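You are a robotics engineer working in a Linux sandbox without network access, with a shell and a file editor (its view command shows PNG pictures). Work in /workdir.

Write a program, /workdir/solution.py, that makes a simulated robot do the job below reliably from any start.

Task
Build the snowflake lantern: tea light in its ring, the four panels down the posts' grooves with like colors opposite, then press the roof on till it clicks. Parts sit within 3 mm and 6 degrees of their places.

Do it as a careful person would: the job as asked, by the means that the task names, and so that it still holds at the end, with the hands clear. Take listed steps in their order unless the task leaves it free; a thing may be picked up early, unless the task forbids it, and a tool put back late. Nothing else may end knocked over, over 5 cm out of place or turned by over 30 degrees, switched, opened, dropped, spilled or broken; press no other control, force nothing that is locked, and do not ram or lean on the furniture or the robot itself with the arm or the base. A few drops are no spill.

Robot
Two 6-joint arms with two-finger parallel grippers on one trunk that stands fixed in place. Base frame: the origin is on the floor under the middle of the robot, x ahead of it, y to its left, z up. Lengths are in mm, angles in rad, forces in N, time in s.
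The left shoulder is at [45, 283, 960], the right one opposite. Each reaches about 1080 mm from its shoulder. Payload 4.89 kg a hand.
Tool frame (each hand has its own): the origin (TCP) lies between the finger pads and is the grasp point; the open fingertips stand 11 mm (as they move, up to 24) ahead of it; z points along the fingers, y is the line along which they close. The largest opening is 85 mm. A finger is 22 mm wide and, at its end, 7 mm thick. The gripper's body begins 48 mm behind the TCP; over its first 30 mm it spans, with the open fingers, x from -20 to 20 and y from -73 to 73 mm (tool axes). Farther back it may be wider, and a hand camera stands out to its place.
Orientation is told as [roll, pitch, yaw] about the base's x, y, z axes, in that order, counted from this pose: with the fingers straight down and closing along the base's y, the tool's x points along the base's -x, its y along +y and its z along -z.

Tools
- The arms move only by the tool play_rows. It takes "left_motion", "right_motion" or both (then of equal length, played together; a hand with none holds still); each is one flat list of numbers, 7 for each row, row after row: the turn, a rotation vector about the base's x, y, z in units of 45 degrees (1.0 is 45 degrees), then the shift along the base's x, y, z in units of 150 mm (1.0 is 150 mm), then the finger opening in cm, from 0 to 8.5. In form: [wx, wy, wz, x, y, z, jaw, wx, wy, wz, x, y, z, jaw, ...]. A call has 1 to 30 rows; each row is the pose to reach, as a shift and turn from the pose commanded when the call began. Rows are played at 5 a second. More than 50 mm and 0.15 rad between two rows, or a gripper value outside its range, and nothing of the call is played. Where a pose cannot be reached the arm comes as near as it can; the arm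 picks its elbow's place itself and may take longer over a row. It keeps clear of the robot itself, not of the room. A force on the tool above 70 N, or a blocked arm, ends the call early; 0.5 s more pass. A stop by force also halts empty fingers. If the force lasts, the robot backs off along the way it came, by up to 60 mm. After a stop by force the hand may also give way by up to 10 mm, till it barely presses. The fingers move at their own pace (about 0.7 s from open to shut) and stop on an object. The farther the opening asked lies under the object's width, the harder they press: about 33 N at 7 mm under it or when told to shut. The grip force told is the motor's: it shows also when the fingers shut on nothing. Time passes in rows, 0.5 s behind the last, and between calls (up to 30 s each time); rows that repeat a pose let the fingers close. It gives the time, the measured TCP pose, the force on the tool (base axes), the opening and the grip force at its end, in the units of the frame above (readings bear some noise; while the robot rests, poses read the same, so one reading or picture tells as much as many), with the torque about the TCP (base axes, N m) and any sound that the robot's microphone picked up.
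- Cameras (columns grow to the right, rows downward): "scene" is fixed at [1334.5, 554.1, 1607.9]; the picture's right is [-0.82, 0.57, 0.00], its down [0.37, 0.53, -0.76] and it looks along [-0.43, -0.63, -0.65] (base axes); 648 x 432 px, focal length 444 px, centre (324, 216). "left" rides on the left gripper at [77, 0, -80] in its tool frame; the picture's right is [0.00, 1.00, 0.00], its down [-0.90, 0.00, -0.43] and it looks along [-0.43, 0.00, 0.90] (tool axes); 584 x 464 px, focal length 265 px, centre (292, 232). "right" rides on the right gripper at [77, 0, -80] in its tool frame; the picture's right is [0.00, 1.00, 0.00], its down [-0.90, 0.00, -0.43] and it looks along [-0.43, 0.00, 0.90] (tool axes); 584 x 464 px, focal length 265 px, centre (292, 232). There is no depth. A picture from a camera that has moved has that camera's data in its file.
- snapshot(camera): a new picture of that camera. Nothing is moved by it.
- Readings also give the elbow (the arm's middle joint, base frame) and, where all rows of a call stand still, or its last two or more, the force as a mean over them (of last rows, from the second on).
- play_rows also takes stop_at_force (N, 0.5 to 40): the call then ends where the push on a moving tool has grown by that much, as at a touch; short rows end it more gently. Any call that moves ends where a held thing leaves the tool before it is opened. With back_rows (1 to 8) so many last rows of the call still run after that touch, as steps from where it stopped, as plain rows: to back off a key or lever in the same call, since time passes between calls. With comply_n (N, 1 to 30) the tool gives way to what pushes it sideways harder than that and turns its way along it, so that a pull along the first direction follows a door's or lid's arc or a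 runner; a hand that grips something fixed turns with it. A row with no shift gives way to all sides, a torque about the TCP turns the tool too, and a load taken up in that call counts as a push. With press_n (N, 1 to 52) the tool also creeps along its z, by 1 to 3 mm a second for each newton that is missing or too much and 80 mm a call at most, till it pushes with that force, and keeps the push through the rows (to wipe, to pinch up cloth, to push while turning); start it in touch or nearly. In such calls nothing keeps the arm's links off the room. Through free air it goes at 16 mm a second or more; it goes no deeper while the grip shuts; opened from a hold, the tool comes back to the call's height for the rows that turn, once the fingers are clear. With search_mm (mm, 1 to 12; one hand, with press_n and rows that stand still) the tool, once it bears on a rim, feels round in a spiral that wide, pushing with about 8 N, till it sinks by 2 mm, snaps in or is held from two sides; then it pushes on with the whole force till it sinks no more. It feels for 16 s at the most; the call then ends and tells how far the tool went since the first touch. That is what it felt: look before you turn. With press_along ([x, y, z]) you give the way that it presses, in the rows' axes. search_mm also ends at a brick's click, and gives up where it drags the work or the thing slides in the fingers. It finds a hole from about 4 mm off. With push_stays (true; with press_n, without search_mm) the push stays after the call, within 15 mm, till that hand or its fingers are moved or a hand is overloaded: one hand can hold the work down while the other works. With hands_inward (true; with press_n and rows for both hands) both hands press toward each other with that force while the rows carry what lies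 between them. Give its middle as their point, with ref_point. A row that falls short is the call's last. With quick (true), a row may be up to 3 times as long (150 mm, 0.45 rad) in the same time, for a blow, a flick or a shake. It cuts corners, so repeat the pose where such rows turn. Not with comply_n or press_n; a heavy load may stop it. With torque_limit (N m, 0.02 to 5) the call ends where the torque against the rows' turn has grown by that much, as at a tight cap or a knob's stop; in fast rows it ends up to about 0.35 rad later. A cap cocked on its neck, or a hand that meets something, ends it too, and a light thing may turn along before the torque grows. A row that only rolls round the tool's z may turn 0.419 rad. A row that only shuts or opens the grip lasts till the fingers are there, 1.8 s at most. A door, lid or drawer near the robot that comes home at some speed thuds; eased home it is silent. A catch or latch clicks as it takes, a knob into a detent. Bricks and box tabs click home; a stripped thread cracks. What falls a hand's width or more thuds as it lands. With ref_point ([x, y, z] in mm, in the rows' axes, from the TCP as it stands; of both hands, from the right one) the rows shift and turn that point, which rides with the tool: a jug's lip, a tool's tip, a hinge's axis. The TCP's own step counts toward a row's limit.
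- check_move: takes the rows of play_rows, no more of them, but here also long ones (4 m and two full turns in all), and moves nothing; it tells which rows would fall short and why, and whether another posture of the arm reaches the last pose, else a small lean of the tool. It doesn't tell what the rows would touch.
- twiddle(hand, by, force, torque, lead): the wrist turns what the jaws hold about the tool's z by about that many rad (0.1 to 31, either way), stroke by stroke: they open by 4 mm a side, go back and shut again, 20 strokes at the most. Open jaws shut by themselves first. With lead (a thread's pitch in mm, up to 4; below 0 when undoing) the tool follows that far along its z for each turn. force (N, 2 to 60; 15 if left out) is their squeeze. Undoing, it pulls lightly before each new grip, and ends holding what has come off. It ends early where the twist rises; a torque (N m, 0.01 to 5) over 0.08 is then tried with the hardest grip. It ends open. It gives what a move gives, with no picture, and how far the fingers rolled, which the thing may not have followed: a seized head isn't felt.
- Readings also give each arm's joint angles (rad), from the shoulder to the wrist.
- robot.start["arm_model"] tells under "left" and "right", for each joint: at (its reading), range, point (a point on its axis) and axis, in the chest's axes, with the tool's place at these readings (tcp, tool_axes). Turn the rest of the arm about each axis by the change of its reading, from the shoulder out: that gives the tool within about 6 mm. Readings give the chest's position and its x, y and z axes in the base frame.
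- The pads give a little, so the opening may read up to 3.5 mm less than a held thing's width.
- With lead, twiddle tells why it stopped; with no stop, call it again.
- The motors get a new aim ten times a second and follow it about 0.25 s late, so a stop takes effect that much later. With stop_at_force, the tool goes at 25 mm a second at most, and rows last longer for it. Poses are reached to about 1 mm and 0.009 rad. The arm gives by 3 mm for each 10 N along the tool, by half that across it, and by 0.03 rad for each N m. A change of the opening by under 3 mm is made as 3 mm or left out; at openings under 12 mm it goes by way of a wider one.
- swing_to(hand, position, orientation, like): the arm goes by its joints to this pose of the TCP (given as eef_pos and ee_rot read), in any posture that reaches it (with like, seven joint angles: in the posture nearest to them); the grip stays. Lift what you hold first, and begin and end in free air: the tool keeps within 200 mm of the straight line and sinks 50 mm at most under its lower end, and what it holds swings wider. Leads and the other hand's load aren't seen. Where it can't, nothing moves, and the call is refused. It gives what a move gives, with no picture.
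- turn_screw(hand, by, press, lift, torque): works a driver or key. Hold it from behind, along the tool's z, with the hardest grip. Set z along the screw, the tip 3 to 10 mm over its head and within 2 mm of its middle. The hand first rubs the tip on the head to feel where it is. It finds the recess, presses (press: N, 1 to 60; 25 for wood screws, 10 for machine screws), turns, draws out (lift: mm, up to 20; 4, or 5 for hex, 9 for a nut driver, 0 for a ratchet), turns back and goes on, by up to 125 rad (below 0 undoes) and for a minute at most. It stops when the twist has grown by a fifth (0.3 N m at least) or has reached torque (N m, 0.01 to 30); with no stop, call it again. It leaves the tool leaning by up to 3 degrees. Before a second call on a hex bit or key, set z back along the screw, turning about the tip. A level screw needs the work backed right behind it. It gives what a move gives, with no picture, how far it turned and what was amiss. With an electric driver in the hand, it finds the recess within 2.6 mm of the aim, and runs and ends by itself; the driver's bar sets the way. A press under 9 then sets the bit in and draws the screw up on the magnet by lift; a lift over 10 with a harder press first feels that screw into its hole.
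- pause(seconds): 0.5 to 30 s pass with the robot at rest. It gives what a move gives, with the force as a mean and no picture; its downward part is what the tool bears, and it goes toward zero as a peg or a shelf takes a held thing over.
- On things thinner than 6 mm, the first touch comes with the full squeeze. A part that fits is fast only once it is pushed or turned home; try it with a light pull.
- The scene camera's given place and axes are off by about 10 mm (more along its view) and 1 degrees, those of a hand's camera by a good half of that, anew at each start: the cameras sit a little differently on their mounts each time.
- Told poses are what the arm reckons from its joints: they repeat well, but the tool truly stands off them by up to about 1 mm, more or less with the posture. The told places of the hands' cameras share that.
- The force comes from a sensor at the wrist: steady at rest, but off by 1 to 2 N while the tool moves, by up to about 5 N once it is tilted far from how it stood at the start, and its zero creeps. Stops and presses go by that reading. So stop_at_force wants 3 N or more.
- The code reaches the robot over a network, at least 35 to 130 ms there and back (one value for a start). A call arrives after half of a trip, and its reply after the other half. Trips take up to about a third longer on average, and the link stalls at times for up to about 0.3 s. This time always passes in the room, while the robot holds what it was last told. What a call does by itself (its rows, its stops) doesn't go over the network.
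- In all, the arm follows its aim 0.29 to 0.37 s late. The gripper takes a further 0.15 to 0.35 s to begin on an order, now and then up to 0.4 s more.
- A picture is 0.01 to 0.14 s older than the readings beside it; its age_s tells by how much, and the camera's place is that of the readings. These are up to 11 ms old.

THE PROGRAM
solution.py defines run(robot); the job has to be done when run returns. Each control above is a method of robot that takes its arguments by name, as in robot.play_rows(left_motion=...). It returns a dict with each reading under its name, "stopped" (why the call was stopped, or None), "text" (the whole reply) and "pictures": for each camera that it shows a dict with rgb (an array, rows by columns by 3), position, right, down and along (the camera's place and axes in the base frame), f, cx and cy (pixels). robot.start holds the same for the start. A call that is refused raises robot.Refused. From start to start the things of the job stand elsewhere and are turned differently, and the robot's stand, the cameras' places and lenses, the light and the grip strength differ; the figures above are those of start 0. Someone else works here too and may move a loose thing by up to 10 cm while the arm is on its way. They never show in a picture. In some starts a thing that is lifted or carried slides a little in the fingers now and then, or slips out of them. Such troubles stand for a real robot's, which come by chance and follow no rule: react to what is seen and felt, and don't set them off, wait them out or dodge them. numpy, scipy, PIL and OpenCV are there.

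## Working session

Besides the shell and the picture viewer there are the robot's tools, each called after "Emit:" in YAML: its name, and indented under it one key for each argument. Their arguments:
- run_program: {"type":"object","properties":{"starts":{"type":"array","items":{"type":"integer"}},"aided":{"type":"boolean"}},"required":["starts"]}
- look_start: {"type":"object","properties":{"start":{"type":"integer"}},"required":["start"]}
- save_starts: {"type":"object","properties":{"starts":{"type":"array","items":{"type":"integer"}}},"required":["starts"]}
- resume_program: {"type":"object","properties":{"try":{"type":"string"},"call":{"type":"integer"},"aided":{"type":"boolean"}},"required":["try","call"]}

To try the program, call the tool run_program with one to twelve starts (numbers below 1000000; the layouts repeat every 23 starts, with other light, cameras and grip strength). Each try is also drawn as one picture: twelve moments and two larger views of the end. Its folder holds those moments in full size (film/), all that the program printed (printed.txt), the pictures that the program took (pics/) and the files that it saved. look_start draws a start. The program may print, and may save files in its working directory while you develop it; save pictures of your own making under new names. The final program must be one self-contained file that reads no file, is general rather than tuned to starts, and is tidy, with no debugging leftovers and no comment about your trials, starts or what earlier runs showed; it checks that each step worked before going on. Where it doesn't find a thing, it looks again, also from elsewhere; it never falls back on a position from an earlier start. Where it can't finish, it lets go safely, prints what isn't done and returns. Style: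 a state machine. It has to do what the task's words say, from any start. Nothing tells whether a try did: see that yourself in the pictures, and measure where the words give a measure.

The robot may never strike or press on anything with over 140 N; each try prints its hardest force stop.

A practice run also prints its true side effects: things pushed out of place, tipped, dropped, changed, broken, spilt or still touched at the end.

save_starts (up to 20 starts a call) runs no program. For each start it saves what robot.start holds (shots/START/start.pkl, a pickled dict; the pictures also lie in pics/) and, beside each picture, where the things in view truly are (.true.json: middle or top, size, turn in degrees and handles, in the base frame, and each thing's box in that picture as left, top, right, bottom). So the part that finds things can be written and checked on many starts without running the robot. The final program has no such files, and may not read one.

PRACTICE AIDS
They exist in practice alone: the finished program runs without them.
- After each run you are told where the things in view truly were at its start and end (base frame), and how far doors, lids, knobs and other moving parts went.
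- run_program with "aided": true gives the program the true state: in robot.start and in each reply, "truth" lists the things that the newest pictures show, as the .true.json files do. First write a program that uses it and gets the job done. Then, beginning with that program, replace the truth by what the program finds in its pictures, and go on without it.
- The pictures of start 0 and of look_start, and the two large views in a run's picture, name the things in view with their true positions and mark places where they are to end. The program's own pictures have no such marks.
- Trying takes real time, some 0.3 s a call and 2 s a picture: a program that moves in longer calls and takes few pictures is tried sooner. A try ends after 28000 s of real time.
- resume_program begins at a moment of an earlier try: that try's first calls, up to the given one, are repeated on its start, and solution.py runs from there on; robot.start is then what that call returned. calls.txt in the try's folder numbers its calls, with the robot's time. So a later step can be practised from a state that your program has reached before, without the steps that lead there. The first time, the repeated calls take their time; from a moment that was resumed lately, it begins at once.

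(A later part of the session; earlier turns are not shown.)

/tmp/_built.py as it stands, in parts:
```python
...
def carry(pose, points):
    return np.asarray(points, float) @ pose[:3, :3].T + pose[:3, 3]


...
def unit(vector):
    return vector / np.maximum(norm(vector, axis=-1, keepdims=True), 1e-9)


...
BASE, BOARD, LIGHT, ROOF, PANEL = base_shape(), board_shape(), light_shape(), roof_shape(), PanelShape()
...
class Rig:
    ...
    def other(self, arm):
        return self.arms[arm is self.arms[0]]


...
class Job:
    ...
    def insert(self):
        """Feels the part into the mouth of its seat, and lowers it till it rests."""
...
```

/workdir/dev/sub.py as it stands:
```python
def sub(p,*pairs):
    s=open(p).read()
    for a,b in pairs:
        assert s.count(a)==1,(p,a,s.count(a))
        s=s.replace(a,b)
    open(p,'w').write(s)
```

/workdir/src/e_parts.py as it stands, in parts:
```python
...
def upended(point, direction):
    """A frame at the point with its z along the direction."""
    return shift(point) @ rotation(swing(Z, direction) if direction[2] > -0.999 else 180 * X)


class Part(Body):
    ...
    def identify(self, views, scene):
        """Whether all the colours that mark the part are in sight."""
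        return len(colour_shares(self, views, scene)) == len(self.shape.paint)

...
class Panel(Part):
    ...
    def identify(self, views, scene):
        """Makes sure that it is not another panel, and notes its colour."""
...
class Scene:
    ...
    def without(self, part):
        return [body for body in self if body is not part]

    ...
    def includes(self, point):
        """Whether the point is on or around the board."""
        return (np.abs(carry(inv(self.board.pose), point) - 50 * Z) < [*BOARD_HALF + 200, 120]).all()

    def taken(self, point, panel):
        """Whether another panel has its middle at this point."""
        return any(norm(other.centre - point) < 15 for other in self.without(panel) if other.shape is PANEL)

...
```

```bash
cd /workdir; cat src/e_parts.py src/f_plan.py
```

```text
# ---------------------------------------------------------------- the parts

Grip = namedtuple("Grip", "cost pose")
Jaws = namedtuple("Jaws", "width open shut")  # what the fingers hold, and the openings before and while they do
EDGEWISE = Jaws(2 * PANEL_HALF, 2 * PANEL_HALF + 6, 2 * PANEL_HALF - 2)
HEADROOM, HOVER = 20.0, 4.0
QUARTERS = [rotation(90 * k * Z) for k in range(4)]
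GROOVES = [quarter @ shift(0, GROOVE_LINE, FLOOR) for quarter in QUARTERS]


def upended(point, direction):
    """A frame at the point with its z along the direction."""
    return shift(point) @ rotation(swing(Z, direction) if direction[2] > -0.999 else 180 * X)


class Part(Body):
    """A thing to be built in. Its pose is None while it is carried, or its place is unknown.

    Seats are told in the base's frame, rests in the board's, grips as tool poses in the part's frame.
    Each kind has its jaws, the height of its seat's mouth, and the slack that it has for sliding in the fingers.
    """

    face = Z  # the line along which it shows best
    purity, held_doubts, held_spins = 0.5, [2, 2, 2, 1.5, 1.5, 3], STILL

    def __init__(self, shape, name):
        super().__init__(shape, None)
        self.name, self.seat = name, None
        self.last = None  # the pose that it had before its place became unknown

    @property
    def centre(self):
        return carry(self.pose, self.middle)

    @property
    def headroom(self):
        """How far over other things it is carried."""
        return max(HEADROOM, self.slack)

    def forget(self):
        self.last, self.pose = self.pose, None

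    def in_sight(self, views, scene):
        return agreement(self, views, scene).count >= 20

    def confirmed(self, views, scene):
        """Whether the pictures show the part's edges and colours at its pose."""
        fit, shares = agreement(self, views, scene), colour_shares(self, views, scene)
        needed = 0.35 if shares.get("pale", 0) > 0.9 and shares.get("panel", 0) > 0.9 else 0.55
        return fit.count >= 20 and fit.support > needed and all(share > self.purity for share in shares.values())

    def refit(self, views, scene, leeway):
        """Corrects the pose by about so many mm; it stays as it was if the pictures do not show the part there."""
        before = self.pose
        if leeway > 1:
            search(self, views, scene, *[span(leeway, 1)] * 3, STILL, STILL, STILL)
        adjust([self], views, scene, {self: doubt(leeway, 1.5 * leeway)})
        if not self.confirmed(views, scene):
            self.pose = before
        return self.pose is not before

    def spot(self, views, scene):
        """Looks for the part anywhere around the board."""
        self.pose = None
        for view in views:
            for pose in self.guesses(view, scene):
                self.pose = pose
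                self.close_in(view, views, scene)
                if self.refit(views, scene, 3) and self.identify(views, scene):
                    return True
                self.pose = None
        return False

    def close_in(self, view, views, scene):
        """Finds the distance and the tilt that one picture left open."""
        search(self, views, scene, span(2, 2), span(2, 2), span(24, 2), STILL, STILL, STILL,
               frame=upended(self.centre, unit(view.eye - self.centre)))
        search(self, views, scene, *[span(2, 2)] * 3, *self.tilts, frame=self.pose @ shift(self.middle))

    def find_in_hand(self, views, scene, pads, hold):
        """Fits the part and the cameras to the pictures; it may have slid and turned between the pads."""
        flat = upended(carry(pads, 10 * Z), unit(Z - pads[2, 1] * pads[:3, 1]))
        flat = flat @ rotation(heading((inv(flat) @ pads)[:3, 0]) * Z)
        near = span(3, 1), STILL, span(3, 1), STILL, span(3, 1), STILL
        far = span(12, 2), STILL, span(self.slack, 2), STILL, span(21, 3), STILL
        scored = []
        for grids in ([near], [far, near]):
            self.pose = pads @ hold
            for grid in grids:
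                search(self, views, scene, *grid, frame=flat)
            search(self, views, scene, *[STILL] * 5, self.held_spins)
            adjust([self], views, scene, {self: self.held_doubts}, (3, 2, 1.5))
            colours = np.prod(list(colour_shares(self, views, scene).values()))
            scored.append((agreement(self, views, scene).support + colours - 0.05 * len(grids), self.pose))
        self.pose = best_poses(scored, 1)[0]
        doubts = {self: self.held_doubts, **{view: doubt(1, 0.2) for view in views}}
        adjust([scene.base, self], views, scene, doubts, (2.5, 2, 1.5, 1.5))
        return self.confirmed(views, scene)

    def identify(self, views, scene):
        """Whether all the colours that mark the part are in sight."""
        return len(colour_shares(self, views, scene)) == len(self.shape.paint)

    def patches(self, view, colour, scene, smallest, largest):
        found = view.blobs(colour, scene.board.pose[2, 3] + self.middle[2], smallest, largest)
        return [point for point in found if scene.includes(point)]

    def error(self, seat):
        """How far (mm) and by how much (degrees) the part is off a seat."""
        return gap(seat @ shift(self.middle), self.pose @ shift(self.middle))

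    def note_seat(self, base):
        """Notes the seat in which the part lies, if it lies in one."""
        fitting = [seat for seat in self.all_seats if np.less(self.error(base.pose @ seat), (3, 5)).all()]
        self.seat = fitting[0] if fitting else None

    def aligned(self, pose):
        """The part's pose, told as near to that one as its symmetry allows."""
        return self.pose

    def settled(self, hold, grip):
        """Its pose in the tool's frame, as far as the pads allow that one."""
        return hold

    def edge_grips(self):
        return []

    def seats(self, grip):
        return self.all_seats

    def rests(self, grip):
        """Where it can be put down for a new grip."""
        return [shift(x, y, 0) @ placed(seat, 0)
                for x in (-55, 0, 55) for y in (-240, -180, -120) for seat in self.seats(grip)]


def best_poses(scored, count):
    return [pose for _, pose in sorted(scored, key=lambda item: -item[0])[:count]]


class Light(Part):
    middle, tilts = np.array([0, 0, 23.0]), (span(15, 5), span(15, 5), STILL)
    jaws, mouth, slack = Jaws(37.0, 50.0, 0.0), RING_TOP, 10.0
    all_seats = [shift(FLOOR * Z) @ quarter for quarter in QUARTERS]
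    AXES = [Z] + [rotation(turn * Z)[:3, :3] @ rotation(tilt * Y)[:3, 2]
                  for tilt, step in ((22, 60), (90, 20)) for turn in range(0, 360, step)]

    def __init__(self):
        super().__init__(LIGHT, "tea light")

    def guesses(self, view, scene):
        scored = []
        for flame in self.patches(view, "yellow", scene, 2.5, 15):
            if view.shows("cream", flame + circle(9, -7, 12)).mean() < 0.4 or not view.sees(flame[None], scene)[0]:
                continue
            for axis in self.AXES:
                body = Body(LIGHT, upended(flame, axis) @ shift(-self.middle))
                score = search(body, [view], scene, span(3, 1), span(3, 1), span(20, 20), STILL, STILL, STILL,
                               frame=upended(flame, unit(view.eye - flame)))
                scored.append((score, body.pose))
        return best_poses(scored, 4)

    def error(self, seat):
        return gap(seat @ shift(8 * Z), self.pose @ shift(8 * Z))[0], angle(seat[:3, 2], self.pose[:3, 2])

    def aligned(self, pose):
        return self.pose @ rotation(heading((inv(self.pose) @ pose)[:3, 0]) * Z)

    def grips(self):
        """The fingertips stay high enough on its wall to leave room for the ring."""
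        return [Grip(abs(lean) / 8, tool_pose([0, 0, 6.3 + 0.1 * abs(lean)], yaw, lean)
                     @ shift(-fingertips(self.jaws.width) * Z))
                for yaw in range(0, 360, 15) for lean in range(-10, 46, 5)]

    def seats(self, grip):
        """The fingers close toward the gaps between the posts."""
        return [seat @ rotation(-heading(grip[:3, 1]) * Z) for seat in self.all_seats]


class Roof(Part):
    middle, tilts = np.array([0, 0, 20.0]), (span(9, 3), span(9, 3), STILL)
    jaws, mouth, slack = Jaws(2 * KNOB_RADIUS, 36.0, 0.0), POST_TOP, 16.0
    all_seats = [shift(ROOF_SEAT * Z) @ quarter for quarter in QUARTERS]
    held_spins = span(10, 1)

    def __init__(self):
        super().__init__(ROOF, "roof")

    def guesses(self, view, scene):
        scored = []
        for patch in self.patches(view, "yellow", scene, 40, 170):
            body = Body(ROOF, shift(patch - self.middle))
            score = search(body, [view], scene, span(33, 3), span(33, 3), STILL, STILL, STILL, span(45, 3))
            scored.append((score, body.pose))
        return best_poses(scored, 2)

    def grips(self):
        return [Grip(lean / 6, tool_pose([0, 0, KNOB_FOOT + 2 + 0.15 * lean], yaw, lean)
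                     @ shift(-fingertips(self.jaws.width) * Z))
                for yaw in range(0, 360, 15) for lean in range(0, 36, 5)]


class Panel(Part):
    middle, tilts = PANEL.MIDDLE, (span(12, 3), span(4, 2), span(12, 3))
    jaws, mouth, slack = Jaws(2.0, 24.0, 0.0), POST_TOP, 44.0
    all_seats = [groove @ turn for groove in GROOVES for turn in QUARTERS[::2]]
    face, purity, held_doubts = Y, 0.7, [4, 0.7, 4, 0.15, 4, 0.15]

    def __init__(self):
        super().__init__(PANEL, "panel")
        self.colour = self.groove = None

    def stand_in(self, place, views, scene):
        """Looks for the panel in a rack or a pair of grooves."""
        self.pose = place
        search(self, views, scene, span(8, 1), span(2, 1), span(2, 2), span(3, 1.5), STILL, STILL)
        if not (self.refit(views, scene, 1) and self.identify(views, scene)):
            self.pose = None
        return self.pose is not None

    def spot(self, views, scene):
        places = [scene.board.pose @ rack for rack in IN_RACKS] + [scene.base.pose @ groove for groove in GROOVES]
        return any(self.stand_in(place, views, scene) for place in places) or super().spot(views, scene)

    def guesses(self, view, scene):
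        """Distance and slant follow from the size and the squash of a snowflake in the picture."""
        sheets = binary_fill_holes(binary_dilation(view.colours["panel"], iterations=2))
        holes = binary_erosion(sheets, iterations=4) & view.colours["pale"]
        labels, count = label(binary_dilation(holes, iterations=2))
        scored = []
        for pixels in (np.argwhere(holes & (labels == k + 1))[:, ::-1] for k in range(count)):
            if len(pixels) < 150:
                continue
            rays = view.rays(pixels)
            sight = upended(view.eye, unit(rays.mean(0)))
            (narrow, wide), axes = np.linalg.eigh(np.cov((rays @ sight[:3, :2]).T))
            flake = sight @ shift(PANEL.FLAKE_SPREAD / np.sqrt(wide) * Z)
            slant = np.degrees(np.arccos(np.sqrt(narrow / wide))) * np.r_[axes[:, 1], 0]
            for side in (1, -1) if scene.includes(flake[:3, 3]) and not scene.taken(flake[:3, 3], self) else ():
                for spin in (0, 60, 120):
                    frame = flake @ rotation(side * slant) @ rotation(90 * X) @ rotation(spin * Y)
                    body = Body(PANEL, frame @ shift(-self.middle))
                    score = search(body, [view], [], *[span(2, 2)] * 3, STILL, span(30, 3), STILL, frame=frame)
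                    scored.append((score, self.upright(body.pose)))
        return best_poses(scored, 6)

    def upright(self, pose):
        """The same place, with the higher end counted as the top."""
        return pose @ shift(self.middle) @ rotation(180 * Y * (pose[2, 2] < 0)) @ shift(-self.middle)

    def identify(self, views, scene):
        """Makes sure that it is not another panel, and notes its colour."""
        if not super().identify(views, scene) or scene.taken(self.centre, self):
            return False
        ground = [(view, dict(view.paint(self, scene)).get("panel", np.empty((0, 3)))) for view in views]
        self.colour = max(("red", "green"), key=lambda name: sum(view.shows(name, at).sum() for view, at in ground))
        self.name = self.colour + " panel"
        return True

    def note_seat(self, base):
        super().note_seat(base)
        if self.seat is not None:
            self.groove = int(np.argmin([gap(self.seat, groove)[0] for groove in GROOVES]))

    def settled(self, hold, grip):
        """It lies flat between the pads."""
        return twist(untwist(hold @ grip) * [1, 0, 1, 0, 1, 0]) @ inv(grip)

    def grips(self):
        """A deep grip is surer; the fingers cross the top edge near its middle."""
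        return [Grip(lean / 10 + extra, shift(0, 0, PANEL_HEIGHT - depth) @ rotation(yaw * Z)
                     @ tool_pose(lean * (depth - 10) / 80 * X, 0, lean))
                for depth, extra in ((20, 0), (8, 2)) for yaw in (0, 180) for lean in range(0, 36, 5)]

    def edge_grips(self):
        """For a panel that lies: the fingertips reach just past its face, beside its long edges."""
        grips = []
        for lean, roll in itertools.product(range(-10, 31, 10), span(8, 4)):
            height = 11 * np.sin(np.radians(abs(lean))) - PANEL_HALF * np.sin(np.radians(abs(roll))) - 1
            tool = rotation(roll * Y) @ tool_pose([0, 0, 0], 90, lean) @ shift(-fingertips(EDGEWISE.open) * Z)
            grips += [Grip(abs(lean) / 10 + abs(roll) + abs(along) / 20,
                           shift(self.middle + along * Z) @ rotation(face * X) @ shift(height * Z) @ end @ tool)
                      for face in (90, -90) for end in QUARTERS[::2] for along in span(30, 10)]
        return grips

    def seats(self, grip):
        return [GROOVES[self.groove] @ turn for turn in QUARTERS[::2]]

    def rests(self, grip):
        return [rack @ turn for rack in IN_RACKS for turn in QUARTERS[::2]]


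class Scene:
    """What is known of the things on the table. Iterating gives the bodies whose place is known."""

    def __init__(self):
        self.base, self.board = Body(BASE, None), Body(BOARD, None)
        self.light, self.panels, self.roof = Light(), [Panel() for _ in RACKS], Roof()
        self.parts = [self.light, *self.panels, self.roof]

    def __iter__(self):
        return (body for body in (self.base, self.board, *self.parts) if body.pose is not None)

    def without(self, part):
        return [body for body in self if body is not part]

    @property
    def top(self):
        return max(carry(body.pose, body.shape.corners)[:, 2].max() for body in self)

    def includes(self, point):
        """Whether the point is on or around the board."""
        return (np.abs(carry(inv(self.board.pose), point) - 50 * Z) < [*BOARD_HALF + 200, 120]).all()

    def taken(self, point, panel):
        """Whether another panel has its middle at this point."""
        return any(norm(other.centre - point) < 15 for other in self.without(panel) if other.shape is PANEL)

    def follow_base(self, views):
        """Fits the base, with what is built in, and the cameras to the pictures; tells whether it was found."""
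        base, before = self.base, self.base.pose
        for reach, step, turn in ((0, 1, 0), (8, 1, 3), (120, 3, 24)):
            search(base, views, self, span(reach, step), span(reach, step), STILL, STILL, STILL, span(turn, 3))
            doubts = {base: [3, 3, 0.1, 0.02, 0.02, 2], **{view: doubt(1, 0.2) for view in views}}
            adjust([base], views, self, doubts, (3, 2.5, 2, 1.5))
            fit = agreement(base, views, self)
            if fit.support > 0.6 and fit.count >= 30:
                for part in self.parts:
                    if part.seat is not None:
                        part.pose = base.pose @ part.seat
                return True
            base.pose = before
        return False


# ---------------------------------------------------------------- planning

Plan = namedtuple("Plan", "cost arm grip jaws seat final")


def raised(pose, height):
    return shift(height * Z) @ pose


def eased(arm, pose):
    """The pose, with the fingers leaned outward as far as the arm needs to reach it."""
    outward = np.cross(-Z, unit((pose[:3, 3] - arm.reach.foot) * [1, 1, 0]))
    for _ in range(25):
        if arm.reach.spare(pose) > 15:
            break
        pose = placed(rotation(2 * outward) @ pose, pose[:3, 3])
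    return pose


def apart(arm, poses, other, others, distance=150):
    """Whether two arms keep that far from each other at all of these poses."""
    return min(cdist(arm.reach.links(a), other.reach.links(b)).min() for a in poses for b in others) > distance


def hidden_share(points, eye, bodies):
    return np.any([body.hides(points, eye, 0) for body in bodies], axis=0).mean()


class Planner:
    """Chooses grips, ways and viewpoints that are in reach and keep clear of the scene.

    A load is a part with its pose in the tool's frame.
    """

    def __init__(self, arms, scene):
        self.arms, self.scene = arms, scene

    def aloft(self, arm, pose, load=None):
        """The pose raised till the hand and its load pass over everything on the board."""
        top = self.scene.top
        for _ in range(3):
            spare = carry(pose, hand_shape(24).corners)[:, 2].min() - top - HEADROOM
            if load:
                part, hold = load
                spare = min(spare, carry(pose @ hold, part.shape.corners)[:, 2].min() - top - part.headroom)
            pose = eased(arm, raised(pose, max(0, -spare)))
        return pose

    def route(self, arm, start, goal, load=None):
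        """Waypoints up from the start, across, and down to the goal."""
        a, b = self.aloft(arm, start, load), self.aloft(arm, goal, load)
        across = [self.aloft(arm, between(a, b, k / 4), load) for k in (1, 2, 3) if gap(a, b)[0] > 60]
        return [a, *across, b, goal]

    def straight(self, pose):
        """How far a part at this pose moves straight up or down: out of a rack, or out of the lantern."""
        x, y, z = carry(inv(self.scene.base.pose), pose[:3, 3])
        return POST_TOP + HOVER - z if max(abs(x), abs(y)) < 50 and z < POST_TOP else RACK_TOP + 8

    def reach_cost(self, arm, pose, grip):
        tool = pose @ grip
        spare = min(arm.reach.spare(tool), arm.reach.spare(raised(tool, self.straight(pose))))
        if spare < 4 or angle(tool[:3, 2], -Z) > 50:
            return np.inf
        return max(0, 32 - spare) ** 2 / 120 + (heading(-tool[:3, 0]) / 90) ** 4 / 4

    def room_cost(self, part, pose, plan, grazing=0):
        """What it costs that hand and part come near other things on their way to this pose, or from it."""
        others, tool, hold = self.scene.without(part), pose @ plan.grip, inv(plan.grip)
        top = raised(tool, self.straight(pose))
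        slanted = way(top, self.aloft(plan.arm, top, (part, hold)), 25)
        least = grazing + min(clearance(part.shape, at @ hold, others, 10 - grazing) for at in slanted)
        for at in [tool, *way(tool, top, 25), *slanted]:
            if least > 1:
                least = min(least, clearance(hand_shape(plan.jaws.open), at, others, 10))
        return (10 - least) ** 2 / 16 if least > 1 else np.inf

    def cheapest(self, part, options, start, frame):
        """The best of the plans, with the room at the start and at their seats counted in; None if none works."""
        best, least, at_start = None, np.inf, {}
        for option in sorted(options, key=lambda option: option.cost):
            if option.cost >= least:
                break
            key = option.arm, id(option.grip)
            if key not in at_start:
                at_start[key] = self.room_cost(part, start, option, grazing=3)
            cost = option.cost + at_start[key]
            if cost < least and option.seat is not None:
                cost += self.room_cost(part, frame @ option.seat, option)
            if cost < least:
                best, least = option._replace(cost=cost), cost
        return best

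    def plan(self, part, arms, final=True):
        """An arm, a grip and a seat for the part, or with final false, a place to put it down."""
        options, frame = [], (self.scene.base if final else self.scene.board).pose
        for arm, grip in itertools.product(arms, part.grips()):
            cost = grip.cost + self.reach_cost(arm, part.pose, grip.pose)
            for seat in (part.seats if final else part.rests)(grip.pose) if cost < np.inf else ():
                total = cost + self.reach_cost(arm, frame @ seat, grip.pose)
                options.append(Plan(total, arm, grip.pose, part.jaws, seat, final))
        return self.cheapest(part, options, part.pose, frame)

    def plan_pick_up(self, part):
        """An arm and a grip that take a lying panel by its edges."""
        options = [Plan(grip.cost + self.reach_cost(arm, part.pose, grip.pose), arm, grip.pose, EDGEWISE, None, False)
                   for arm in self.arms for grip in part.edge_grips()]
        return self.cheapest(part, options, raised(part.pose, 3), None)

    def plan_hand_over(self, giver, taker, part, hold):
        """The pose in which the giver holds out a panel, its free end rising toward the taker, and the taker's plan."""
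        for final, back, turn, lean in itertools.product((True, False), (40, 100), (70, 55), range(30, 81, 10)):
            position = [self.scene.base.pose[0, 3] - back, 20 * giver.side, self.scene.top + 100]
            offer = tool_pose(position, -turn * giver.side, lean)
            part.pose = part.upright(offer @ hold)
            plan = giver.reach.spare(offer) > 15 and self.plan(part, [taker], final)
            tool, part.pose = plan and part.pose @ plan.grip, None
            if plan and apart(giver, [offer], taker, [tool], 90) and \
                    clearance(hand_shape(plan.jaws.open), tool, [Body(hand_shape(85), offer)]) > 8:
                return offer, plan
        return None, None

    def share_grooves(self):
        """Gives each loose panel a free groove, with like colours opposite and easy reach."""
        loose = [panel for panel in self.scene.panels if panel.seat is None]
        taken = {panel.groove: panel for panel in self.scene.panels if panel.seat is not None}
        free = [groove for groove in range(4) if groove not in taken]
        costs = {}
        for panel, groove in itertools.product(loose, free):
            panel.groove = groove
            plan = panel.pose is not None and self.plan(panel, self.arms)
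            costs[panel, groove] = plan.cost if plan else 100

        def cost(order):
            sides = {**taken, **dict(zip(order, loose))}
            unlike = sum(sides[groove].colour != sides[groove + 2].colour for groove in (0, 1))
            return 1000 * unlike + sum(costs[panel, groove] for groove, panel in zip(order, loose))

        for groove, panel in zip(min(itertools.permutations(free), key=cost), loose):
            panel.groove = groove

    def viewpoints(self, arm, target, leans, distances):
        """Tool poses in reach from which the arm's camera sees the target, on the arm's own side."""
        poses = [looking_at(target, *how) for how in itertools.product(span(90, 15), leans, distances)]
        return [pose for pose in poses if arm.reach.spare(pose) > 15 and (pose[1, 3] - target[1]) * arm.side > -40]

    def roomy(self, pose, bodies):
        return clearance(hand_shape(85), pose, bodies, 30) >= 30

    def vantage(self, part, target, face, distance, earlier):
        """An arm and a pose that would show the part at the target, near the face's line and unlike earlier sights."""
        around, others = target + cylinder(20, 0, 20), self.scene.without(part)

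        def merit(option):
            eye = carry(option[1], CAMERA)
            novelty = min([35] + [angle(eye - target, sight) for sight in earlier]) / 35
            return novelty - 2 * hidden_share(around, eye, others) + min(0.9, abs(unit(eye - target) @ face))

        options = [(arm, self.aloft(arm, pose)) for arm, other in (self.arms, self.arms[::-1])
                   for pose in self.viewpoints(arm, target, (0, 15, 30, 45), [distance])
                   if apart(arm, [pose], other, [other.home])]
        return max(options, key=merit, default=(self.arms[0], self.arms[0].home))

    def lookout(self, helper, plan, part, earlier):
        """A pose, unlike the earlier ones, from which the helper sees the part enter its seat."""
        seat = self.scene.base.pose @ plan.seat
        entering = raised(seat, part.mouth - plan.seat[2, 3])
        tools = [eased(plan.arm, raised(seat @ plan.grip, rise))
                 for rise in np.linspace(0, POST_TOP + part.headroom - plan.seat[2, 3], 3)]
        others, hands = self.scene.without(part), [Body(hand_shape(plan.jaws.open), tool) for tool in tools]
        target, points = entering[:3, 3], carry(entering, part.shape.edges[:, :3])

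        def merit(pose):
            eye = carry(pose, CAMERA)
            clear = (1 - hidden_share(points, eye, others)) * abs(unit(target - eye) @ tools[0][:3, 1])
            return clear - norm(target - eye) / 1500 - sum(gap(pose, other)[1] < 20 for other in earlier)

        for pose in sorted(self.viewpoints(helper, target, (20, 35, 50, 60), (200, 250, 300)), key=merit)[::-1]:
            if apart(helper, [pose], plan.arm, tools) and self.roomy(pose, others + hands) and \
                    apart(helper, self.route(helper, helper.home, pose), plan.arm, tools[-1:]):
                return pose
        return helper.home
```

```bash
cd /workdir; sed -n 1,420p src/g_job.py
```

```text
# ---------------------------------------------------------------- the job

SURVEY_PLACES = [(680, 60, 1130), (680, 220, 1130), (600, -100, 1180), (760, 120, 1180)]
SEARCH_PLACES = list(itertools.product((0, -120, 120), (115, 230, 0, -115, -230), [20]))
TRIES_PER_PART = 14
NUDGES = [(0, 0), (0, 0), (0, 0), (0, 0.8), (0, -0.8), (0.8, 0), (-0.8, 0)]


class Job:
    """The state machine. Each state is a method that returns the next one."""

    def __init__(self, robot):
        self.rig, self.scene = Rig(robot), Scene()
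        self.arms, self.base = self.rig.arms, self.scene.base
        self.planner = Planner(self.arms, self.scene)
        self.sightings = []
        self.part = self.plan = self.next_plan = None
        self.hold = None  # the part's pose in the tool's frame, while it is held
        self.origin = None  # where it was taken from
        self.sights = defaultdict(list)  # for each place, the sides from which it was searched
        self.lookouts = []  # from where the held part was watched
        self.tries, self.misses = Counter(), 0

    def run(self):
        state = self.survey
        while state:
            try:
                state = state()
            except self.rig.robot.Refused as refusal:
                print("A move was refused:", refusal)
                state = None if state == self.give_up else self.give_up

    # ------------------------------------------------------------ what the states share

    @property
    def arm(self):
        return self.plan.arm

    @property
    def helper(self):
        return self.rig.other(self.plan.arm)

    @property
    def holding(self):
        width, _, shut = self.plan.jaws
        return max(width - 6, shut + 1) < self.arm.opening < width + 3

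    @property
    def load(self):
        return self.part, self.hold

    @property
    def seat(self):
        return (self.base if self.plan.final else self.scene.board).pose @ self.plan.seat

    @property
    def mouth(self):
        """How far over its seat the part begins to enter it."""
        return self.part.mouth - self.plan.seat[2, 3] if self.plan.final else self.planner.straight(self.seat) - HOVER

    @property
    def height(self):
        """How high the held part is over its seat."""
        return (self.arm.pose @ self.hold)[2, 3] - self.seat[2, 3]

    def travel(self, arm, goal, load=None):
        """Moves a hand over everything to the goal, and tells whether it arrived."""
        return not arm.move(*self.planner.route(arm, arm.pose, goal, load))

    def go_home(self, *arms):
        for arm in arms:
            if gap(arm.pose, arm.home)[0] > 20:
                self.travel(arm, arm.home)

    def look_from(self, arm, pose):
        self.go_home(self.rig.other(arm))
        arm.jaw = 85.0
        self.travel(arm, pose)
        return arm.look()

    def look_at(self, target, face, distance):
        """A picture of the target from a new side."""
        sights = self.sights[tuple(np.rint(target / 30))]
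        view = self.look_from(*self.planner.vantage(self.part, target, face, distance, sights))
        sights.append(view.eye - target)
        return view

    def over(self, margin):
        """The planned grip, drawn back between the fingers till their tips are so far over the part."""
        tool = self.part.pose @ self.plan.grip
        up = unit(Z - tool[2, 1] * tool[:3, 1])
        tips = carry(tool, hand_shape(self.plan.jaws.open).corners) @ up
        return shift(up * ((carry(self.part.pose, self.part.shape.corners) @ up).max() - tips.min() + margin)) @ tool

    def shut(self, arrived):
        """Shuts the fingers if they have arrived around the part, and tells whether they hold it."""
        self.hold, self.part.pose = inv(self.arm.pose) @ self.part.pose, None
        if arrived:
            self.arm.set_jaw(self.plan.jaws.shut)
        return self.holding

    def pinch(self):
        """Feels down around the part and takes it; tells whether it is held."""
        goal = self.part.pose @ self.plan.grip
        self.arm.move(self.over(4), step=15)
        return self.shut(not self.arm.move(goal, step=4, stop_at_force=5) and not self.arm.move(goal))

    def withdraw(self):
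        """Opens the working hand and takes it straight up."""
        self.arm.set_jaw(self.plan.jaws.open)
        top = raised(self.arm.pose, max(55, self.planner.straight(self.arm.pose @ self.hold)))
        self.arm.move(eased(self.arm, top), self.planner.aloft(self.arm, top))
        self.hold = None

    def measure(self):
        """Finds with both cameras how the part sits in the hand, as seen from the lantern."""
        part, tool, scene = self.part, self.arm.pose, self.scene
        hold = part.settled(self.hold, self.plan.grip)
        part.pose = tool @ hold
        views = [self.arm.look(), self.helper.look()]
        camera = views[0].pose
        found = scene.follow_base(views) and part.find_in_hand(views, scene, views[0].pose @ inv(camera) @ tool, hold)
        if found:
            self.hold = inv(tool) @ part.aligned(tool @ hold)
        part.pose = None
        return found

    def offset(self, goal):
        """How far aside the corners of the held part's foot are from where they would be at the goal."""
        foot = self.part.shape.corners[self.part.shape.corners[:, 2] == 0]
        return np.abs(carry(inv(goal) @ self.arm.pose @ self.hold, foot) - foot)[:, :2].max()

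    def steer(self, goal):
        """Brings the held part to a pose, as closely as the arm can."""
        for attempt in range(12):
            if self.arm.move(goal @ inv(self.hold), step=12, stop_at_force=10) or not self.holding:
                return False
            if self.offset(goal) < 0.3 + 0.03 * attempt:
                break
        return self.offset(goal) < 2

    def lower(self, height, step, force):
        """Lowers the held part to that height, and tells whether something stopped it before."""
        return self.height > height and bool(self.arm.slide((height - self.height) * Z, step, stop_at_force=force))

    def lift_out(self):
        """Raises the held part straight out of its seat, and on till it is over everything."""
        rise = max(0, self.planner.straight(self.arm.pose @ self.hold))
        if not self.arm.slide(rise * Z, step=6) or self.holding:
            self.arm.move(self.planner.aloft(self.arm, self.arm.aim, self.load))

    def turn_back(self):
        """Lifts the held part clear, and makes the place from which it was taken its seat."""
        self.lift_out()
        self.go_home(self.helper)
        self.plan = self.plan._replace(seat=inv(self.scene.board.pose) @ self.origin, final=False)
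        self.misses = 0

    # ------------------------------------------------------------ states

    def survey(self):
        """Finds the lantern on its board."""
        for (x, y, z), arm in itertools.product(SURVEY_PLACES, self.arms):
            arm.move(tool_pose([x, y * arm.side, z], 0, 15))
            view = arm.look()
            guess = spot_lantern(view)
            seen = guess is not None and Sighting(arm, view, guess, True)
            if seen and seen.good:
                self.sightings = [seen]
                self.base.pose = self.scene.board.pose = calibrate(self.arms, self.sightings, guess)
                return self.calibrate
            arm.move(arm.home)
        print("The lantern's base was not found.")
        return self.give_up

    def calibrate(self):
        """Looks at the base from many sides, to learn how the cameras are mounted."""
        for arm in self.arms:
            target, bodies = carry(self.base.pose, 45 * Z), [self.base, *fixtures(self.base.pose)]
            poses = [pose for pose in self.planner.viewpoints(arm, target, range(0, 51, 10), [240])
                     if self.planner.roomy(pose, bodies)]
            mine = [seen for seen in self.sightings if seen.arm is arm]
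            tried = [seen.view.tool for seen in mine]
            while len(mine) < 4:
                if len(tried) == 8:
                    print("The", arm.name, "camera could not be calibrated.")
                    return self.give_up
                tried.append(max(poses, key=lambda pose: min(gap(pose, other)[1] for other in tried)) if tried
                             else eased(arm, tool_pose(target + [-140, 100 * arm.side, 275], 0, 15)))
                seen = Sighting(arm, self.look_from(arm, tried[-1]), self.base.pose, len(mine) < 2)
                if seen.good:
                    mine.append(seen)
                    self.sightings.append(seen)
                    self.base.pose = self.scene.board.pose = calibrate(self.arms, self.sightings, self.base.pose)
        return self.take_stock

    def take_stock(self):
        """Finds the parts in the pictures taken so far."""
        scene, views = self.scene, [seen.view for seen in self.sightings]
        for panel, rack in zip(scene.panels, IN_RACKS):
            panel.pose = panel.last = scene.board.pose @ rack
        for panel in scene.panels:
            panel.stand_in(panel.pose, views, scene)
        for part in (scene.roof, scene.light):
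            part.spot(views, scene)
        return self.choose

    def choose(self):
        """Takes up the next part: the light, then the panels from the far side on, then the roof."""
        waiting = [part for part in self.scene.parts if part.seat is None]
        if not waiting:
            return self.finish
        unseen = [part for part in waiting if part.pose is None and not self.tries[part]]
        self.part = (unseen or waiting)[0]
        if not unseen and self.part in self.scene.panels:
            self.planner.share_grooves()
            self.part = max((panel for panel in self.scene.panels if panel.seat is None),
                            key=lambda panel: (panel.pose is None, (self.base.pose @ GROOVES[panel.groove])[0, 3]))
        self.tries[self.part] += 1
        if self.tries[self.part] > TRIES_PER_PART:
            return self.give_up
        return self.find if self.part.pose is None else self.approach

    def find(self):
        """Looks for the part where it was last, and then all over the board."""
        part, board = self.part, self.scene.board.pose
        looks = [(target, Z) for target in carry(board, SEARCH_PLACES)]
        if part.last is not None:
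            under = np.r_[carry(part.last, part.middle)[:2], board[2, 3] + part.middle[2]]
            looks.sort(key=lambda look: norm(look[0] - under))
            looks.insert(0, (under, part.last[:3, :3] @ part.face))
        for target, face in looks:
            if part.spot([self.look_at(target, face, 300)], self.scene):
                return self.inspect
        print("The", part.name, "was not found.")
        self.tries[part] += 3
        return self.choose

    def inspect(self):
        """Makes sure of the part's pose with two pictures from different sides."""
        part, scene = self.part, self.scene
        self.sights.clear()
        views = [self.look_at(part.centre, part.pose[:3, :3] @ part.face, 230) for _ in range(2)]
        if norm(part.centre - self.base.pose[:3, 3]) < 140:
            scene.follow_base(views)
        if part.refit(views, scene, 4) or part.spot(views, scene):
            part.note_seat(self.base)
        return self.choose

    def approach(self):
        """Brings a hand over the part, and checks there that the part is where it was seen."""
        part, planner, before = self.part, self.planner, self.part.pose
        self.plan = planner.plan(part, self.arms) or planner.plan(part, self.arms, False) or planner.plan_pick_up(part)
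        if not self.plan:
            print("No hand can take the", part.name, "where it seems to lie.")
            part.forget()
            return self.choose
        self.go_home(self.helper)
        self.arm.jaw = self.plan.jaws.open
        self.travel(self.arm, eased(self.arm, self.over(25)))
        views = [self.arm.look()]
        found_here_again = part.last is not None and part.error(part.last)[0] < 3
        if part.in_sight(views, self.scene) and not part.refit(views, self.scene, 1) and not found_here_again:
            part.forget()
            return self.choose
        part.pose = self.origin = part.aligned(before)
        self.lookouts, self.misses = [], 0
        return self.pick_up if self.plan.jaws is EDGEWISE else self.grasp

    def grasp(self):
        """Takes the part with the planned grip."""
        return self.transport if self.pinch() else self.lost

    def pick_up(self):
        """Feels down on both sides of a lying panel, and takes it lightly by its edges."""
        arm, goal = self.arm, self.part.pose @ self.plan.grip
        arm.move(self.over(4), step=15)
        arm.move(raised(goal, -5), step=1, stop_at_force=3)
        deep_enough = arm.pose[2, 3] < goal[2, 3] + 2.5
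        arm.move(arm.aim @ shift((fingertips(EDGEWISE.open) - fingertips(EDGEWISE.width)) * Z))
        return self.hold_out if self.shut(deep_enough) else self.lost

    def hold_out(self):
        """Lifts the panel by its edges, and holds it out to the other hand."""
        self.lift_out()
        offer, plan = self.planner.plan_hand_over(self.arm, self.helper, self.part, self.hold)
        if self.holding and plan:
            self.travel(self.arm, offer, self.load)
        if not self.holding:
            return self.lost
        self.next_plan = plan
        return self.take_over if plan else self.put_back

    def take_over(self):
        """The other hand pinches the panel's upper end; only then the first one lets go."""
        part, giver, taker, giving = self.part, self.arm, self.helper, self.plan
        held = inv(giver.pose) @ part.upright(giver.pose @ self.hold)
        self.plan = self.next_plan
        for _ in range(3):
            part.pose, taker.jaw = giver.pose @ held, self.plan.jaws.open
            taker.move(self.over(25))
            if not part.find_in_hand([giver.look(), taker.look()], self.scene, giver.pose, held):
                part.pose = giver.pose @ held
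            retreat = self.over(25)
            if not taker.move(retreat, step=15) and self.pinch():
                giver.set_jaw(85.0)
                giver.move(giver.aim @ shift(-50 * Z), step=15)
                self.go_home(giver)
                return self.transport
            taker.set_jaw(self.plan.jaws.open)
            taker.move(retreat, step=15)
        self.plan, self.hold, part.pose = giving, inv(giving.grip), None
        return self.put_back

    def transport(self):
        """Lifts the part and takes it over its seat."""
        self.lift_out()
        if self.holding:
            self.travel(self.arm, self.planner.aloft(self.arm, self.seat @ self.plan.grip, self.load), self.load)
        if not self.holding:
            return self.lost
        return self.watch if self.plan.final else self.align

    def watch(self):
        """Brings the other hand to a new place from which it sees the part enter its seat."""
        self.go_home(self.helper)
        self.lookouts.append(self.planner.lookout(self.helper, self.plan, self.part, self.lookouts))
        self.helper.jaw = 85.0
        self.travel(self.helper, self.lookouts[-1])
        return self.align

    def align(self):
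        """Measures and corrects till the part is right over the mouth of its seat."""
        for _ in range(5):
            if not self.holding or (self.plan.final and not self.measure()):
                break
            seat = self.seat @ shift(*NUDGES[self.misses], 0)
            goal, entry = raised(seat, self.mouth + HOVER), raised(seat, self.planner.straight(seat))
            if self.offset(goal) < 0.7 and abs(self.height - self.mouth - HOVER) < 2:
                return self.insert
            over_posts = goal[2, 3] + 10 < entry[2, 3] < seat[2, 3] + self.height
            if (over_posts and not self.steer(entry)) or not self.steer(goal):
                break
        return self.back_off

    def insert(self):
        """Feels the part into the mouth of its seat, and lowers it till it rests."""
        touched = self.lower(max(self.mouth - 7, -3), 0.8, 4) or self.lower(5, 4, 10)
        if not touched:
            self.lower(-5, 0.8, 4)
        if not self.holding or self.height > 4.5:
            return self.back_off
        return self.press if self.part is self.scene.roof and self.plan.final else self.release

    def back_off(self):
        """Takes the part out again for another try."""
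        if not self.holding:
            return self.lost
        self.misses += 1
        if self.misses == len(NUDGES) and not self.plan.final:
            self.lower(-5, 2, 4)
            return self.release
        if self.misses == len(NUDGES):
            return self.put_back
        if self.plan.final and self.misses % 2 == 0:
            self.lift_out()
            return self.watch
        self.arm.slide(max(0, self.mouth + HOVER + 2 - self.height) * Z, step=5)
        return self.align

    def put_back(self):
        """Returns the part to where it was, to begin anew with it."""
        self.turn_back()
        return self.transport

    def press(self):
        """Presses the roof down till it clicks."""
        self.rig.clicked = False
        for force in (28, 38, 48):
            self.arm.play([self.arm.aim] * 12, press_n=force, press_along=[0, 0, -1])
            if self.rig.clicked:
                return self.release
        return self.back_off

    def release(self):
        """Lets go, and checks with both cameras that the part has stayed in its seat."""
        part = self.part
        part.pose = self.seat
        self.withdraw()
        views = [arm.look() for arm in self.arms]
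        if self.plan.final and self.scene.follow_base(views):
            part.pose = self.seat
        if part.refit(views, self.scene, 1):
            part.note_seat(self.base)
        else:
            part.forget()
        self.go_home(self.helper, self.arm)
        return self.choose

    def lost(self):
        """The hand is empty where it should hold the part."""
        self.part.pose = self.arm.pose @ self.hold
        self.part.forget()
        self.withdraw()
        self.go_home(self.helper, self.arm)
        return self.choose

    def finish(self):
        self.go_home(*self.arms)
        print("The lantern is built.")

    def give_up(self):
        """Puts back what is held, takes the hands away and tells what is left."""
        if self.hold is not None:
            self.turn_back()
            if self.holding and self.travel(self.arm, raised(self.seat, self.mouth) @ inv(self.hold), self.load):
                self.lower(-5, 1, 4)
            self.withdraw()
```

```bash
cd /workdir; sed -n 421,900p src/g_job.py
```

```text
        if self.base.pose is not None:
            self.go_home(*self.arms)
        print("Not built in:", ", ".join(part.name for part in self.scene.parts if part.seat is None))


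def run(robot):
    Job(robot).run()
```

```bash
cd /workdir; cat dev/t_lost.py; cat dev/rec.py dev/drop.py dev/build.sh; ls; ls runs 2>/dev/null | tail -30
```

```text
import sys; sys.path.insert(0,'dev')
from lib import *
# for every search that ended with a confirmed pose: which of its pictures show the part, and whether spot finds it
def cases(pattern):
    for d in sorted(glob.glob('runs/'+pattern)):
        log,marks,views=replay(d); k0=None
        for i,(k,name,m) in enumerate(marks):
            if name=='lost': k0=k
            if name=='inspect' and k0 and m['parts'][m['part']] is not None:
                yield d[5:],m,[v for v in views if k0<=v.i<k]; k0=None
if __name__=='__main__':
  ims=[]; tot=[0,0]
  for d,m,vs in cases(sys.argv[1]):
    S=scene_at(m); p=S.parts[m['part']]; true=p.pose; out=''
    for v in vs:
        p.pose=true; paint=dict(v.paint(p,S)); n=sum(len(x) for x in paint.values()); full=sum(len(x) for x in p.shape.paint.values()); c=p.centre
        ok=p.spot([v],S); e=ok and norm(p.centre-c)
        out+=' %d:%.0f%%%s'%(v.i,100*n/full,'' if not ok else '+' if e<8 else 'WRONG%.0f'%e)
        if ok and e>20: ims.append(draw(v,[p],S,p.centre,70,2,'W %s %d'%(d,v.i))); print(agreement(p,[v],S),colour_shares(p,[v],S))
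        if n/full>0.55:
            tot[0]+=1; tot[1]+=ok
            if not ok: p.pose=true; ims.append(draw(v,[p],S,c,70,2,'%s %d'%(d,v.i)))
    p.pose=true; print(d,p.name,carry(inv(S.board.pose),p.centre).round(),'tilt %.0f'%angle(Z,true[:3,2]),out)
  print(tot); sheet(ims[:20],5)


# ---- development recorder
import pickle as _pk, time as _time
np.set_printoptions(precision=1,suppress=True,linewidth=200)
_T=open('trace.txt','w')
def _p(*a): print(*a,file=_T,flush=True)
class _Rec:
    def __init__(s, robot):
        s._r=robot; s.start=robot.start; s.Refused=robot.Refused; s.log=[('start',{},robot.start)]; s.t=0; s.truth=robot.start.get('truth')
    def __getattr__(s,n):
        f=getattr(s._r,n)
        def call(**kw):
            try: r=f(**kw)
            except s.Refused as e:
                s.log.append((n,kw,('refused',str(e)))); _p('  REFUSED',n,e); raise
            s.t=r.get('t') or s.t
            q=dict(r); q['pictures']={c:{**p,'rgb':cv2.imencode('.png',np.asarray(p['rgb']))[1]} for c,p in (r.get('pictures') or {}).items()}
            s.log.append((n,kw,q))
            if 'out of reach' in r.get('text',''): _p('     [call %d]'%(len(s.log)-1),[v for k,v in r.items() if 'out of reach' in k])
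            if r.get('stopped') or r.get('heard'): _p('     [call %d] %s | %s'%(len(s.log)-1,str(r.get('stopped'))[:90],r.get('heard')))
            return r
        return call
_S=[]
def _where(p): return (p.name,None if p.pose is None else (p.centre.round(),round(angle(Z,p.pose[:3,2]))))
def _mark(self,name):
    rec=self.rig.robot
    rec.marks.append((len(rec.log),name,{'base':self.base.pose,'board':self.scene.board.pose,'parts':[p.pose for p in self.scene.parts],'seats':[p.seat for p in self.scene.parts],'hold':self.hold,'plan':self.plan and (self.plan.arm.name,self.plan.grip,self.plan.seat),'part':self.part and self.scene.parts.index(self.part),'mounts':{a.name:a.mount for a in self.arms},'colours':[p.colour for p in self.scene.panels]}))
def _wrap(name,state):
    f=getattr(Job,name)
    def g(self,*a,**k):
        rec=self.rig.robot
        if state:
            _S.append(name); _p('%s #%d t=%.0f %s'%(name.upper(),len(rec.log),rec.t,self.part.name if self.part else ''))
        if name=='measure': _mark(self,'pre_measure')
        r=f(self,*a,**k)
        _mark(self,name)
        if name=='calibrate' and self.base.pose is not None: _p('   base',untwist(self.base.pose),[untwist(a.mount) for a in self.arms],len(self.sightings))
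        if name=='take_stock': _p('  ',[_where(p) for p in self.scene.parts])
        if name in('find','inspect'): _p('  ',_where(self.part),'seated' if self.part.seat is not None else '')
        if name=='approach' and self.plan: _p('   plan',self.plan.arm.name,'c%.1f'%self.plan.cost,'lean%.0f'%angle(self.plan.grip[:3,2],-Z),'z%.0f'%self.plan.grip[2,3],'final' if self.plan.final else 'rest',None if self.plan.seat is None else self.plan.seat[:2,3],_where(self.part))
        if name in('grasp','pick_up','hold_out','take_over'): _p('   width %.1f force'%self.arm.opening,self.arm.force)
        if name=='measure': _p('   measure',r,'hold-plan',untwist(self.plan.grip@self.hold),'base',untwist(self.base.pose)[[0,1,5]])
        if name=='steer': _p('   steer',r,'#%d off %.2f'%(len(rec.log),self.offset(a[0])),untwist(inv(self.seat)@self.arm.pose@self.hold))
        if name=='lower': _p('   lower %.1f'%a[0],r,'h=%.1f'%self.height,self.arm.force)
        if name=='travel' and not r: _p('   travel fell short',a[0].name,gap(a[0].pose,a[1]))
        if name=='watch': _p('   eye',carry(inv(self.base.pose)@self.helper.pose,CAMERA),'w %.1f'%self.arm.opening)
        if name=='release': _p('   seat',self.part.seat is not None,None if self.part.pose is None else untwist(inv(self.seat)@self.part.pose))
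        return r
    setattr(Job,name,g)
for _n in 'survey calibrate take_stock choose find inspect approach grasp pick_up hold_out take_over put_back transport watch align insert back_off press release lost finish give_up'.split(): _wrap(_n,True)
for _n in 'measure steer lower travel'.split(): _wrap(_n,False)
def _cf(self,views,scene,_f=Part.confirmed):
    r=_f(self,views,scene); _p('      conf',self.name,r,' '.join('%.2f/%d'%v.agreement(self,scene) for v in views[:4]),{c:round(float(s[0]),2) for c,s in colour_shares(self,views,scene).items()}); return r
Part.confirmed=_cf
def _fb(self,views,_f=Scene.follow_base):
    r=_f(self,views); _p('      base',r,'%.2f/%d'%agreement(self.base,views,self)); return r
Scene.follow_base=_fb
_run=run
def run(robot):
    rec=_Rec(robot); rec.marks=[]
    try: _run(rec)
    finally:
        _pk.dump(rec.log,open('log.pkl','wb')); _pk.dump(rec.marks,open('marks.pkl','wb'))
        print('t=%.0f calls=%d'%(rec.t,len(rec.log)),{k:_S.count(k) for k in ('find','approach','back_off','lost','pick_up','put_back') if _S.count(k)})

# ---- development: drops parts on purpose, to exercise the recovery
_RNG=None; _DROPPED=[]
_tr=Job.transport
def _drop(self):
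    global _RNG
    if _RNG is None: _RNG=np.random.default_rng(int(abs(self.base.pose[:2,3].sum()*1000)))
    p=self.part; chance=_CHANCE[type(p).__name__]
    if self.plan.final and p not in _DROPPED and _RNG.random()<chance and abs(self.arm.pose[2,3]-self.base.pose[2,3])<120:
        _DROPPED.append(p); h=_RNG.uniform(20,100); d=np.r_[_RNG.normal(0,_SIDE,2),h]
        self.arm.slide(24*Z,step=6); self.arm.slide(d-24*Z); self.arm.set_jaw(self.plan.jaws.width+6); self.arm.play([self.arm.aim]*5)
        _p('DROP #%d t=0 %s'%(len(self.rig.robot.log),p.name),d); print('drop',p.name,d.round())
        return self.lost
    return _tr(self)
Job.transport=_drop
#!/bin/bash
cd /workdir; cat src/*.py dev/rec.py > solution.py
if [ -n "$1" ]; then echo "_CHANCE=dict(Light=$1,Panel=$2,Roof=$3); _SIDE=$4" >> solution.py; cat dev/drop.py >> solution.py; fi
python3 -m py_compile solution.py && wc -l src/*.py | tail -1
__pycache__
dev
pics
runs
shots
solution.py
src
start0
v
013_start113
013_start114
013_start115
013_start116
013_start117
013_start118
013_start119
013_start120
013_start121
013_start122
013_start123
013_start124
014_start101
014_start110
014_start112
014_start114
014_start125
014_start126
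015_start114
016_start114
017_start114
018_start114
019_start127
019_start128
019_start129
019_start130
019_start131
019_start132
019_start133
019_start134
```

```bash
cd /workdir; cat > /tmp/e.py <<'E'
import sys; sys.path.insert(0,'dev')
from sub import sub
sub('src/e_parts.py',
("""        scored = []
        for pixels in (np.argwhere(holes & (labels == k + 1))[:, ::-1] for k in range(count)):
            if len(pixels) < 150:
                continue
            rays = view.rays(pixels)
            sight = upended(view.eye, unit(rays.mean(0)))
            (narrow""","""        scored = []
        for rays in (view.rays(np.argwhere(holes & (labels == k + 1))[:, ::-1]) for k in range(count)):
            if len(rays) < 150:
                continue
            sight = upended(view.eye, unit(rays.mean(0)))
            if any(norm(carry(inv(sight), other.centre)[:2]) < 20 for other in self.fellows(scene)):
                continue
            (narrow"""),
("""if scene.includes(flake[:3, 3]) and not scene.taken(flake[:3, 3], self) else ():""","""if scene.includes(flake[:3, 3]) else ():"""),
("""        if not super().identify(views, scene) or scene.taken(self.centre, self):
            return False
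""","""        taken = any(norm(other.centre - self.centre) < 15 for other in self.fellows(scene))
        if taken or not super().identify(views, scene):
            return False
"""),
("""    def upright(self, pose):""","""    def fellows(self, scene):
        return [other for other in scene.without(self) if other.shape is PANEL]

    def upright(self, pose):"""),
("""    def taken(self, point, panel):
        \"\"\"Whether another panel has its middle at this point.\"\"\"
        return any(norm(other.centre - point) < 15 for other in self.without(panel) if other.shape is PANEL)

""",""))
E
python3 /tmp/e.py; dev/build.sh; time python3 dev/t_lost.py '019_*'
```

```text
 1706 total
019_start127 green panel [-45. 118.  54.] tilt 13  56:92%+ 59:92%WRONG9 62:92%+ 64:92%+
019_start127 red panel [-10. 111.  11.] tilt 78  152:100%+ 154:100%+ 156:100%+
019_start127 green panel [-14. 219.  12.] tilt 77  211:100%+ 213:100%+ 215:100%+
019_start128 green panel [-42. 113.  47.] tilt 0  81:88%+ 84:88%+ 87:88%+
019_start128 green panel [  3. 224.  25.] tilt 76  128:41% 131:73%WRONG9 134:0% 136:0% 138:0% 140:0% 143:0% 146:70% 149:0% 152:94%+ 154:94%+ 156:94%+
019_start128 red panel [-62. 292.   8.] tilt 70  219:100%+ 221:100%+ 223:100%+
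019_start129 tea light [-114. -110.   18.] tilt 18  33:100%+ 35:100%WRONG8 38:100%+
019_start129 red panel [  2. 115.  28.] tilt 75  81:47%+ 84:65% 87:0% 90:0% 93:0% 95:0% 97:0% 99:100%WRONG9 102:100%+ 104:100%+
019_start130 red panel [-41. 223.  47.] tilt 0  58:88%+ 60:88%+ 63:88%+
019_start131 tea light [86. 62. 23.] tilt 1  34:100%+ 36:100%+ 38:100%+
019_start131 green panel [ -4. 227.  24.] tilt 60  84:0% 87:38% 90:0% 92:0% 94:0% 97:0% 99:0% 102:76% 105:0% 108:100%WRONG11 110:9% 112:100%WRONG9 114:100%+ 116:100%+
019_start132 red panel [-102.  220.   -1.] tilt 78  57:97%+ 59:97%+ 61:97%+
019_start132 red panel [-10. 113.  11.] tilt 77  187:100%WRONG12 189:100%+ 191:100%+
Fit(support=0.7954545454545454, count=88) {'pale': array([0.85]), 'panel': array([0.7])}
Fit(support=1.0, count=34) {'pale': array([0.83]), 'panel': array([0.92])}
019_start133 red panel [  6. 120.  17.] tilt 90  57:45% 60:32% 63:89%WRONG70 66:44% 69:0% 71:20% 73:23% 75:82% 78:3% 81:45% 83:41% 85:94%WRONG8 87:100%+ 90:83%WRONG43
019_start133 green panel [ 45. 222.  47.] tilt 2  187:88%+ 189:88%+ 192:88%+
019_start133 red panel [-103.  222.   -1.] tilt 78  234:100%+ 236:100%+ 239:100%+
019_start133 roof [  53. -231.   20.] tilt 0  294:100%+ 296:100%+ 298:100%+
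019_start134 red panel [-44. 221.  47.] tilt 4  57:88%+ 60:88%+ 63:88%+
019_start134 green panel [ 48. 220.  47.] tilt 1  105:88%+ 108:88%+ 111:88%+
019_start134 green panel [-58. 121.  14.] tilt 71  158:100%+ 160:100%+ 162:100%+
019_start134 red panel [111. 111.  -1.] tilt 85  231:98%WRONG8 233:100%+ 236:100%+ 239:100%+
019_start134 roof [  -6. -180.   21.] tilt 0  292:100%+ 294:100%+ 297:100%+
[75, 71]
real	0m36.145s
user	0m35.390s
sys	0m0.931s
```

```bash
cd /workdir; dev/build.sh 0.3 0.4 0.3 3
```

```text
 1706 total
```

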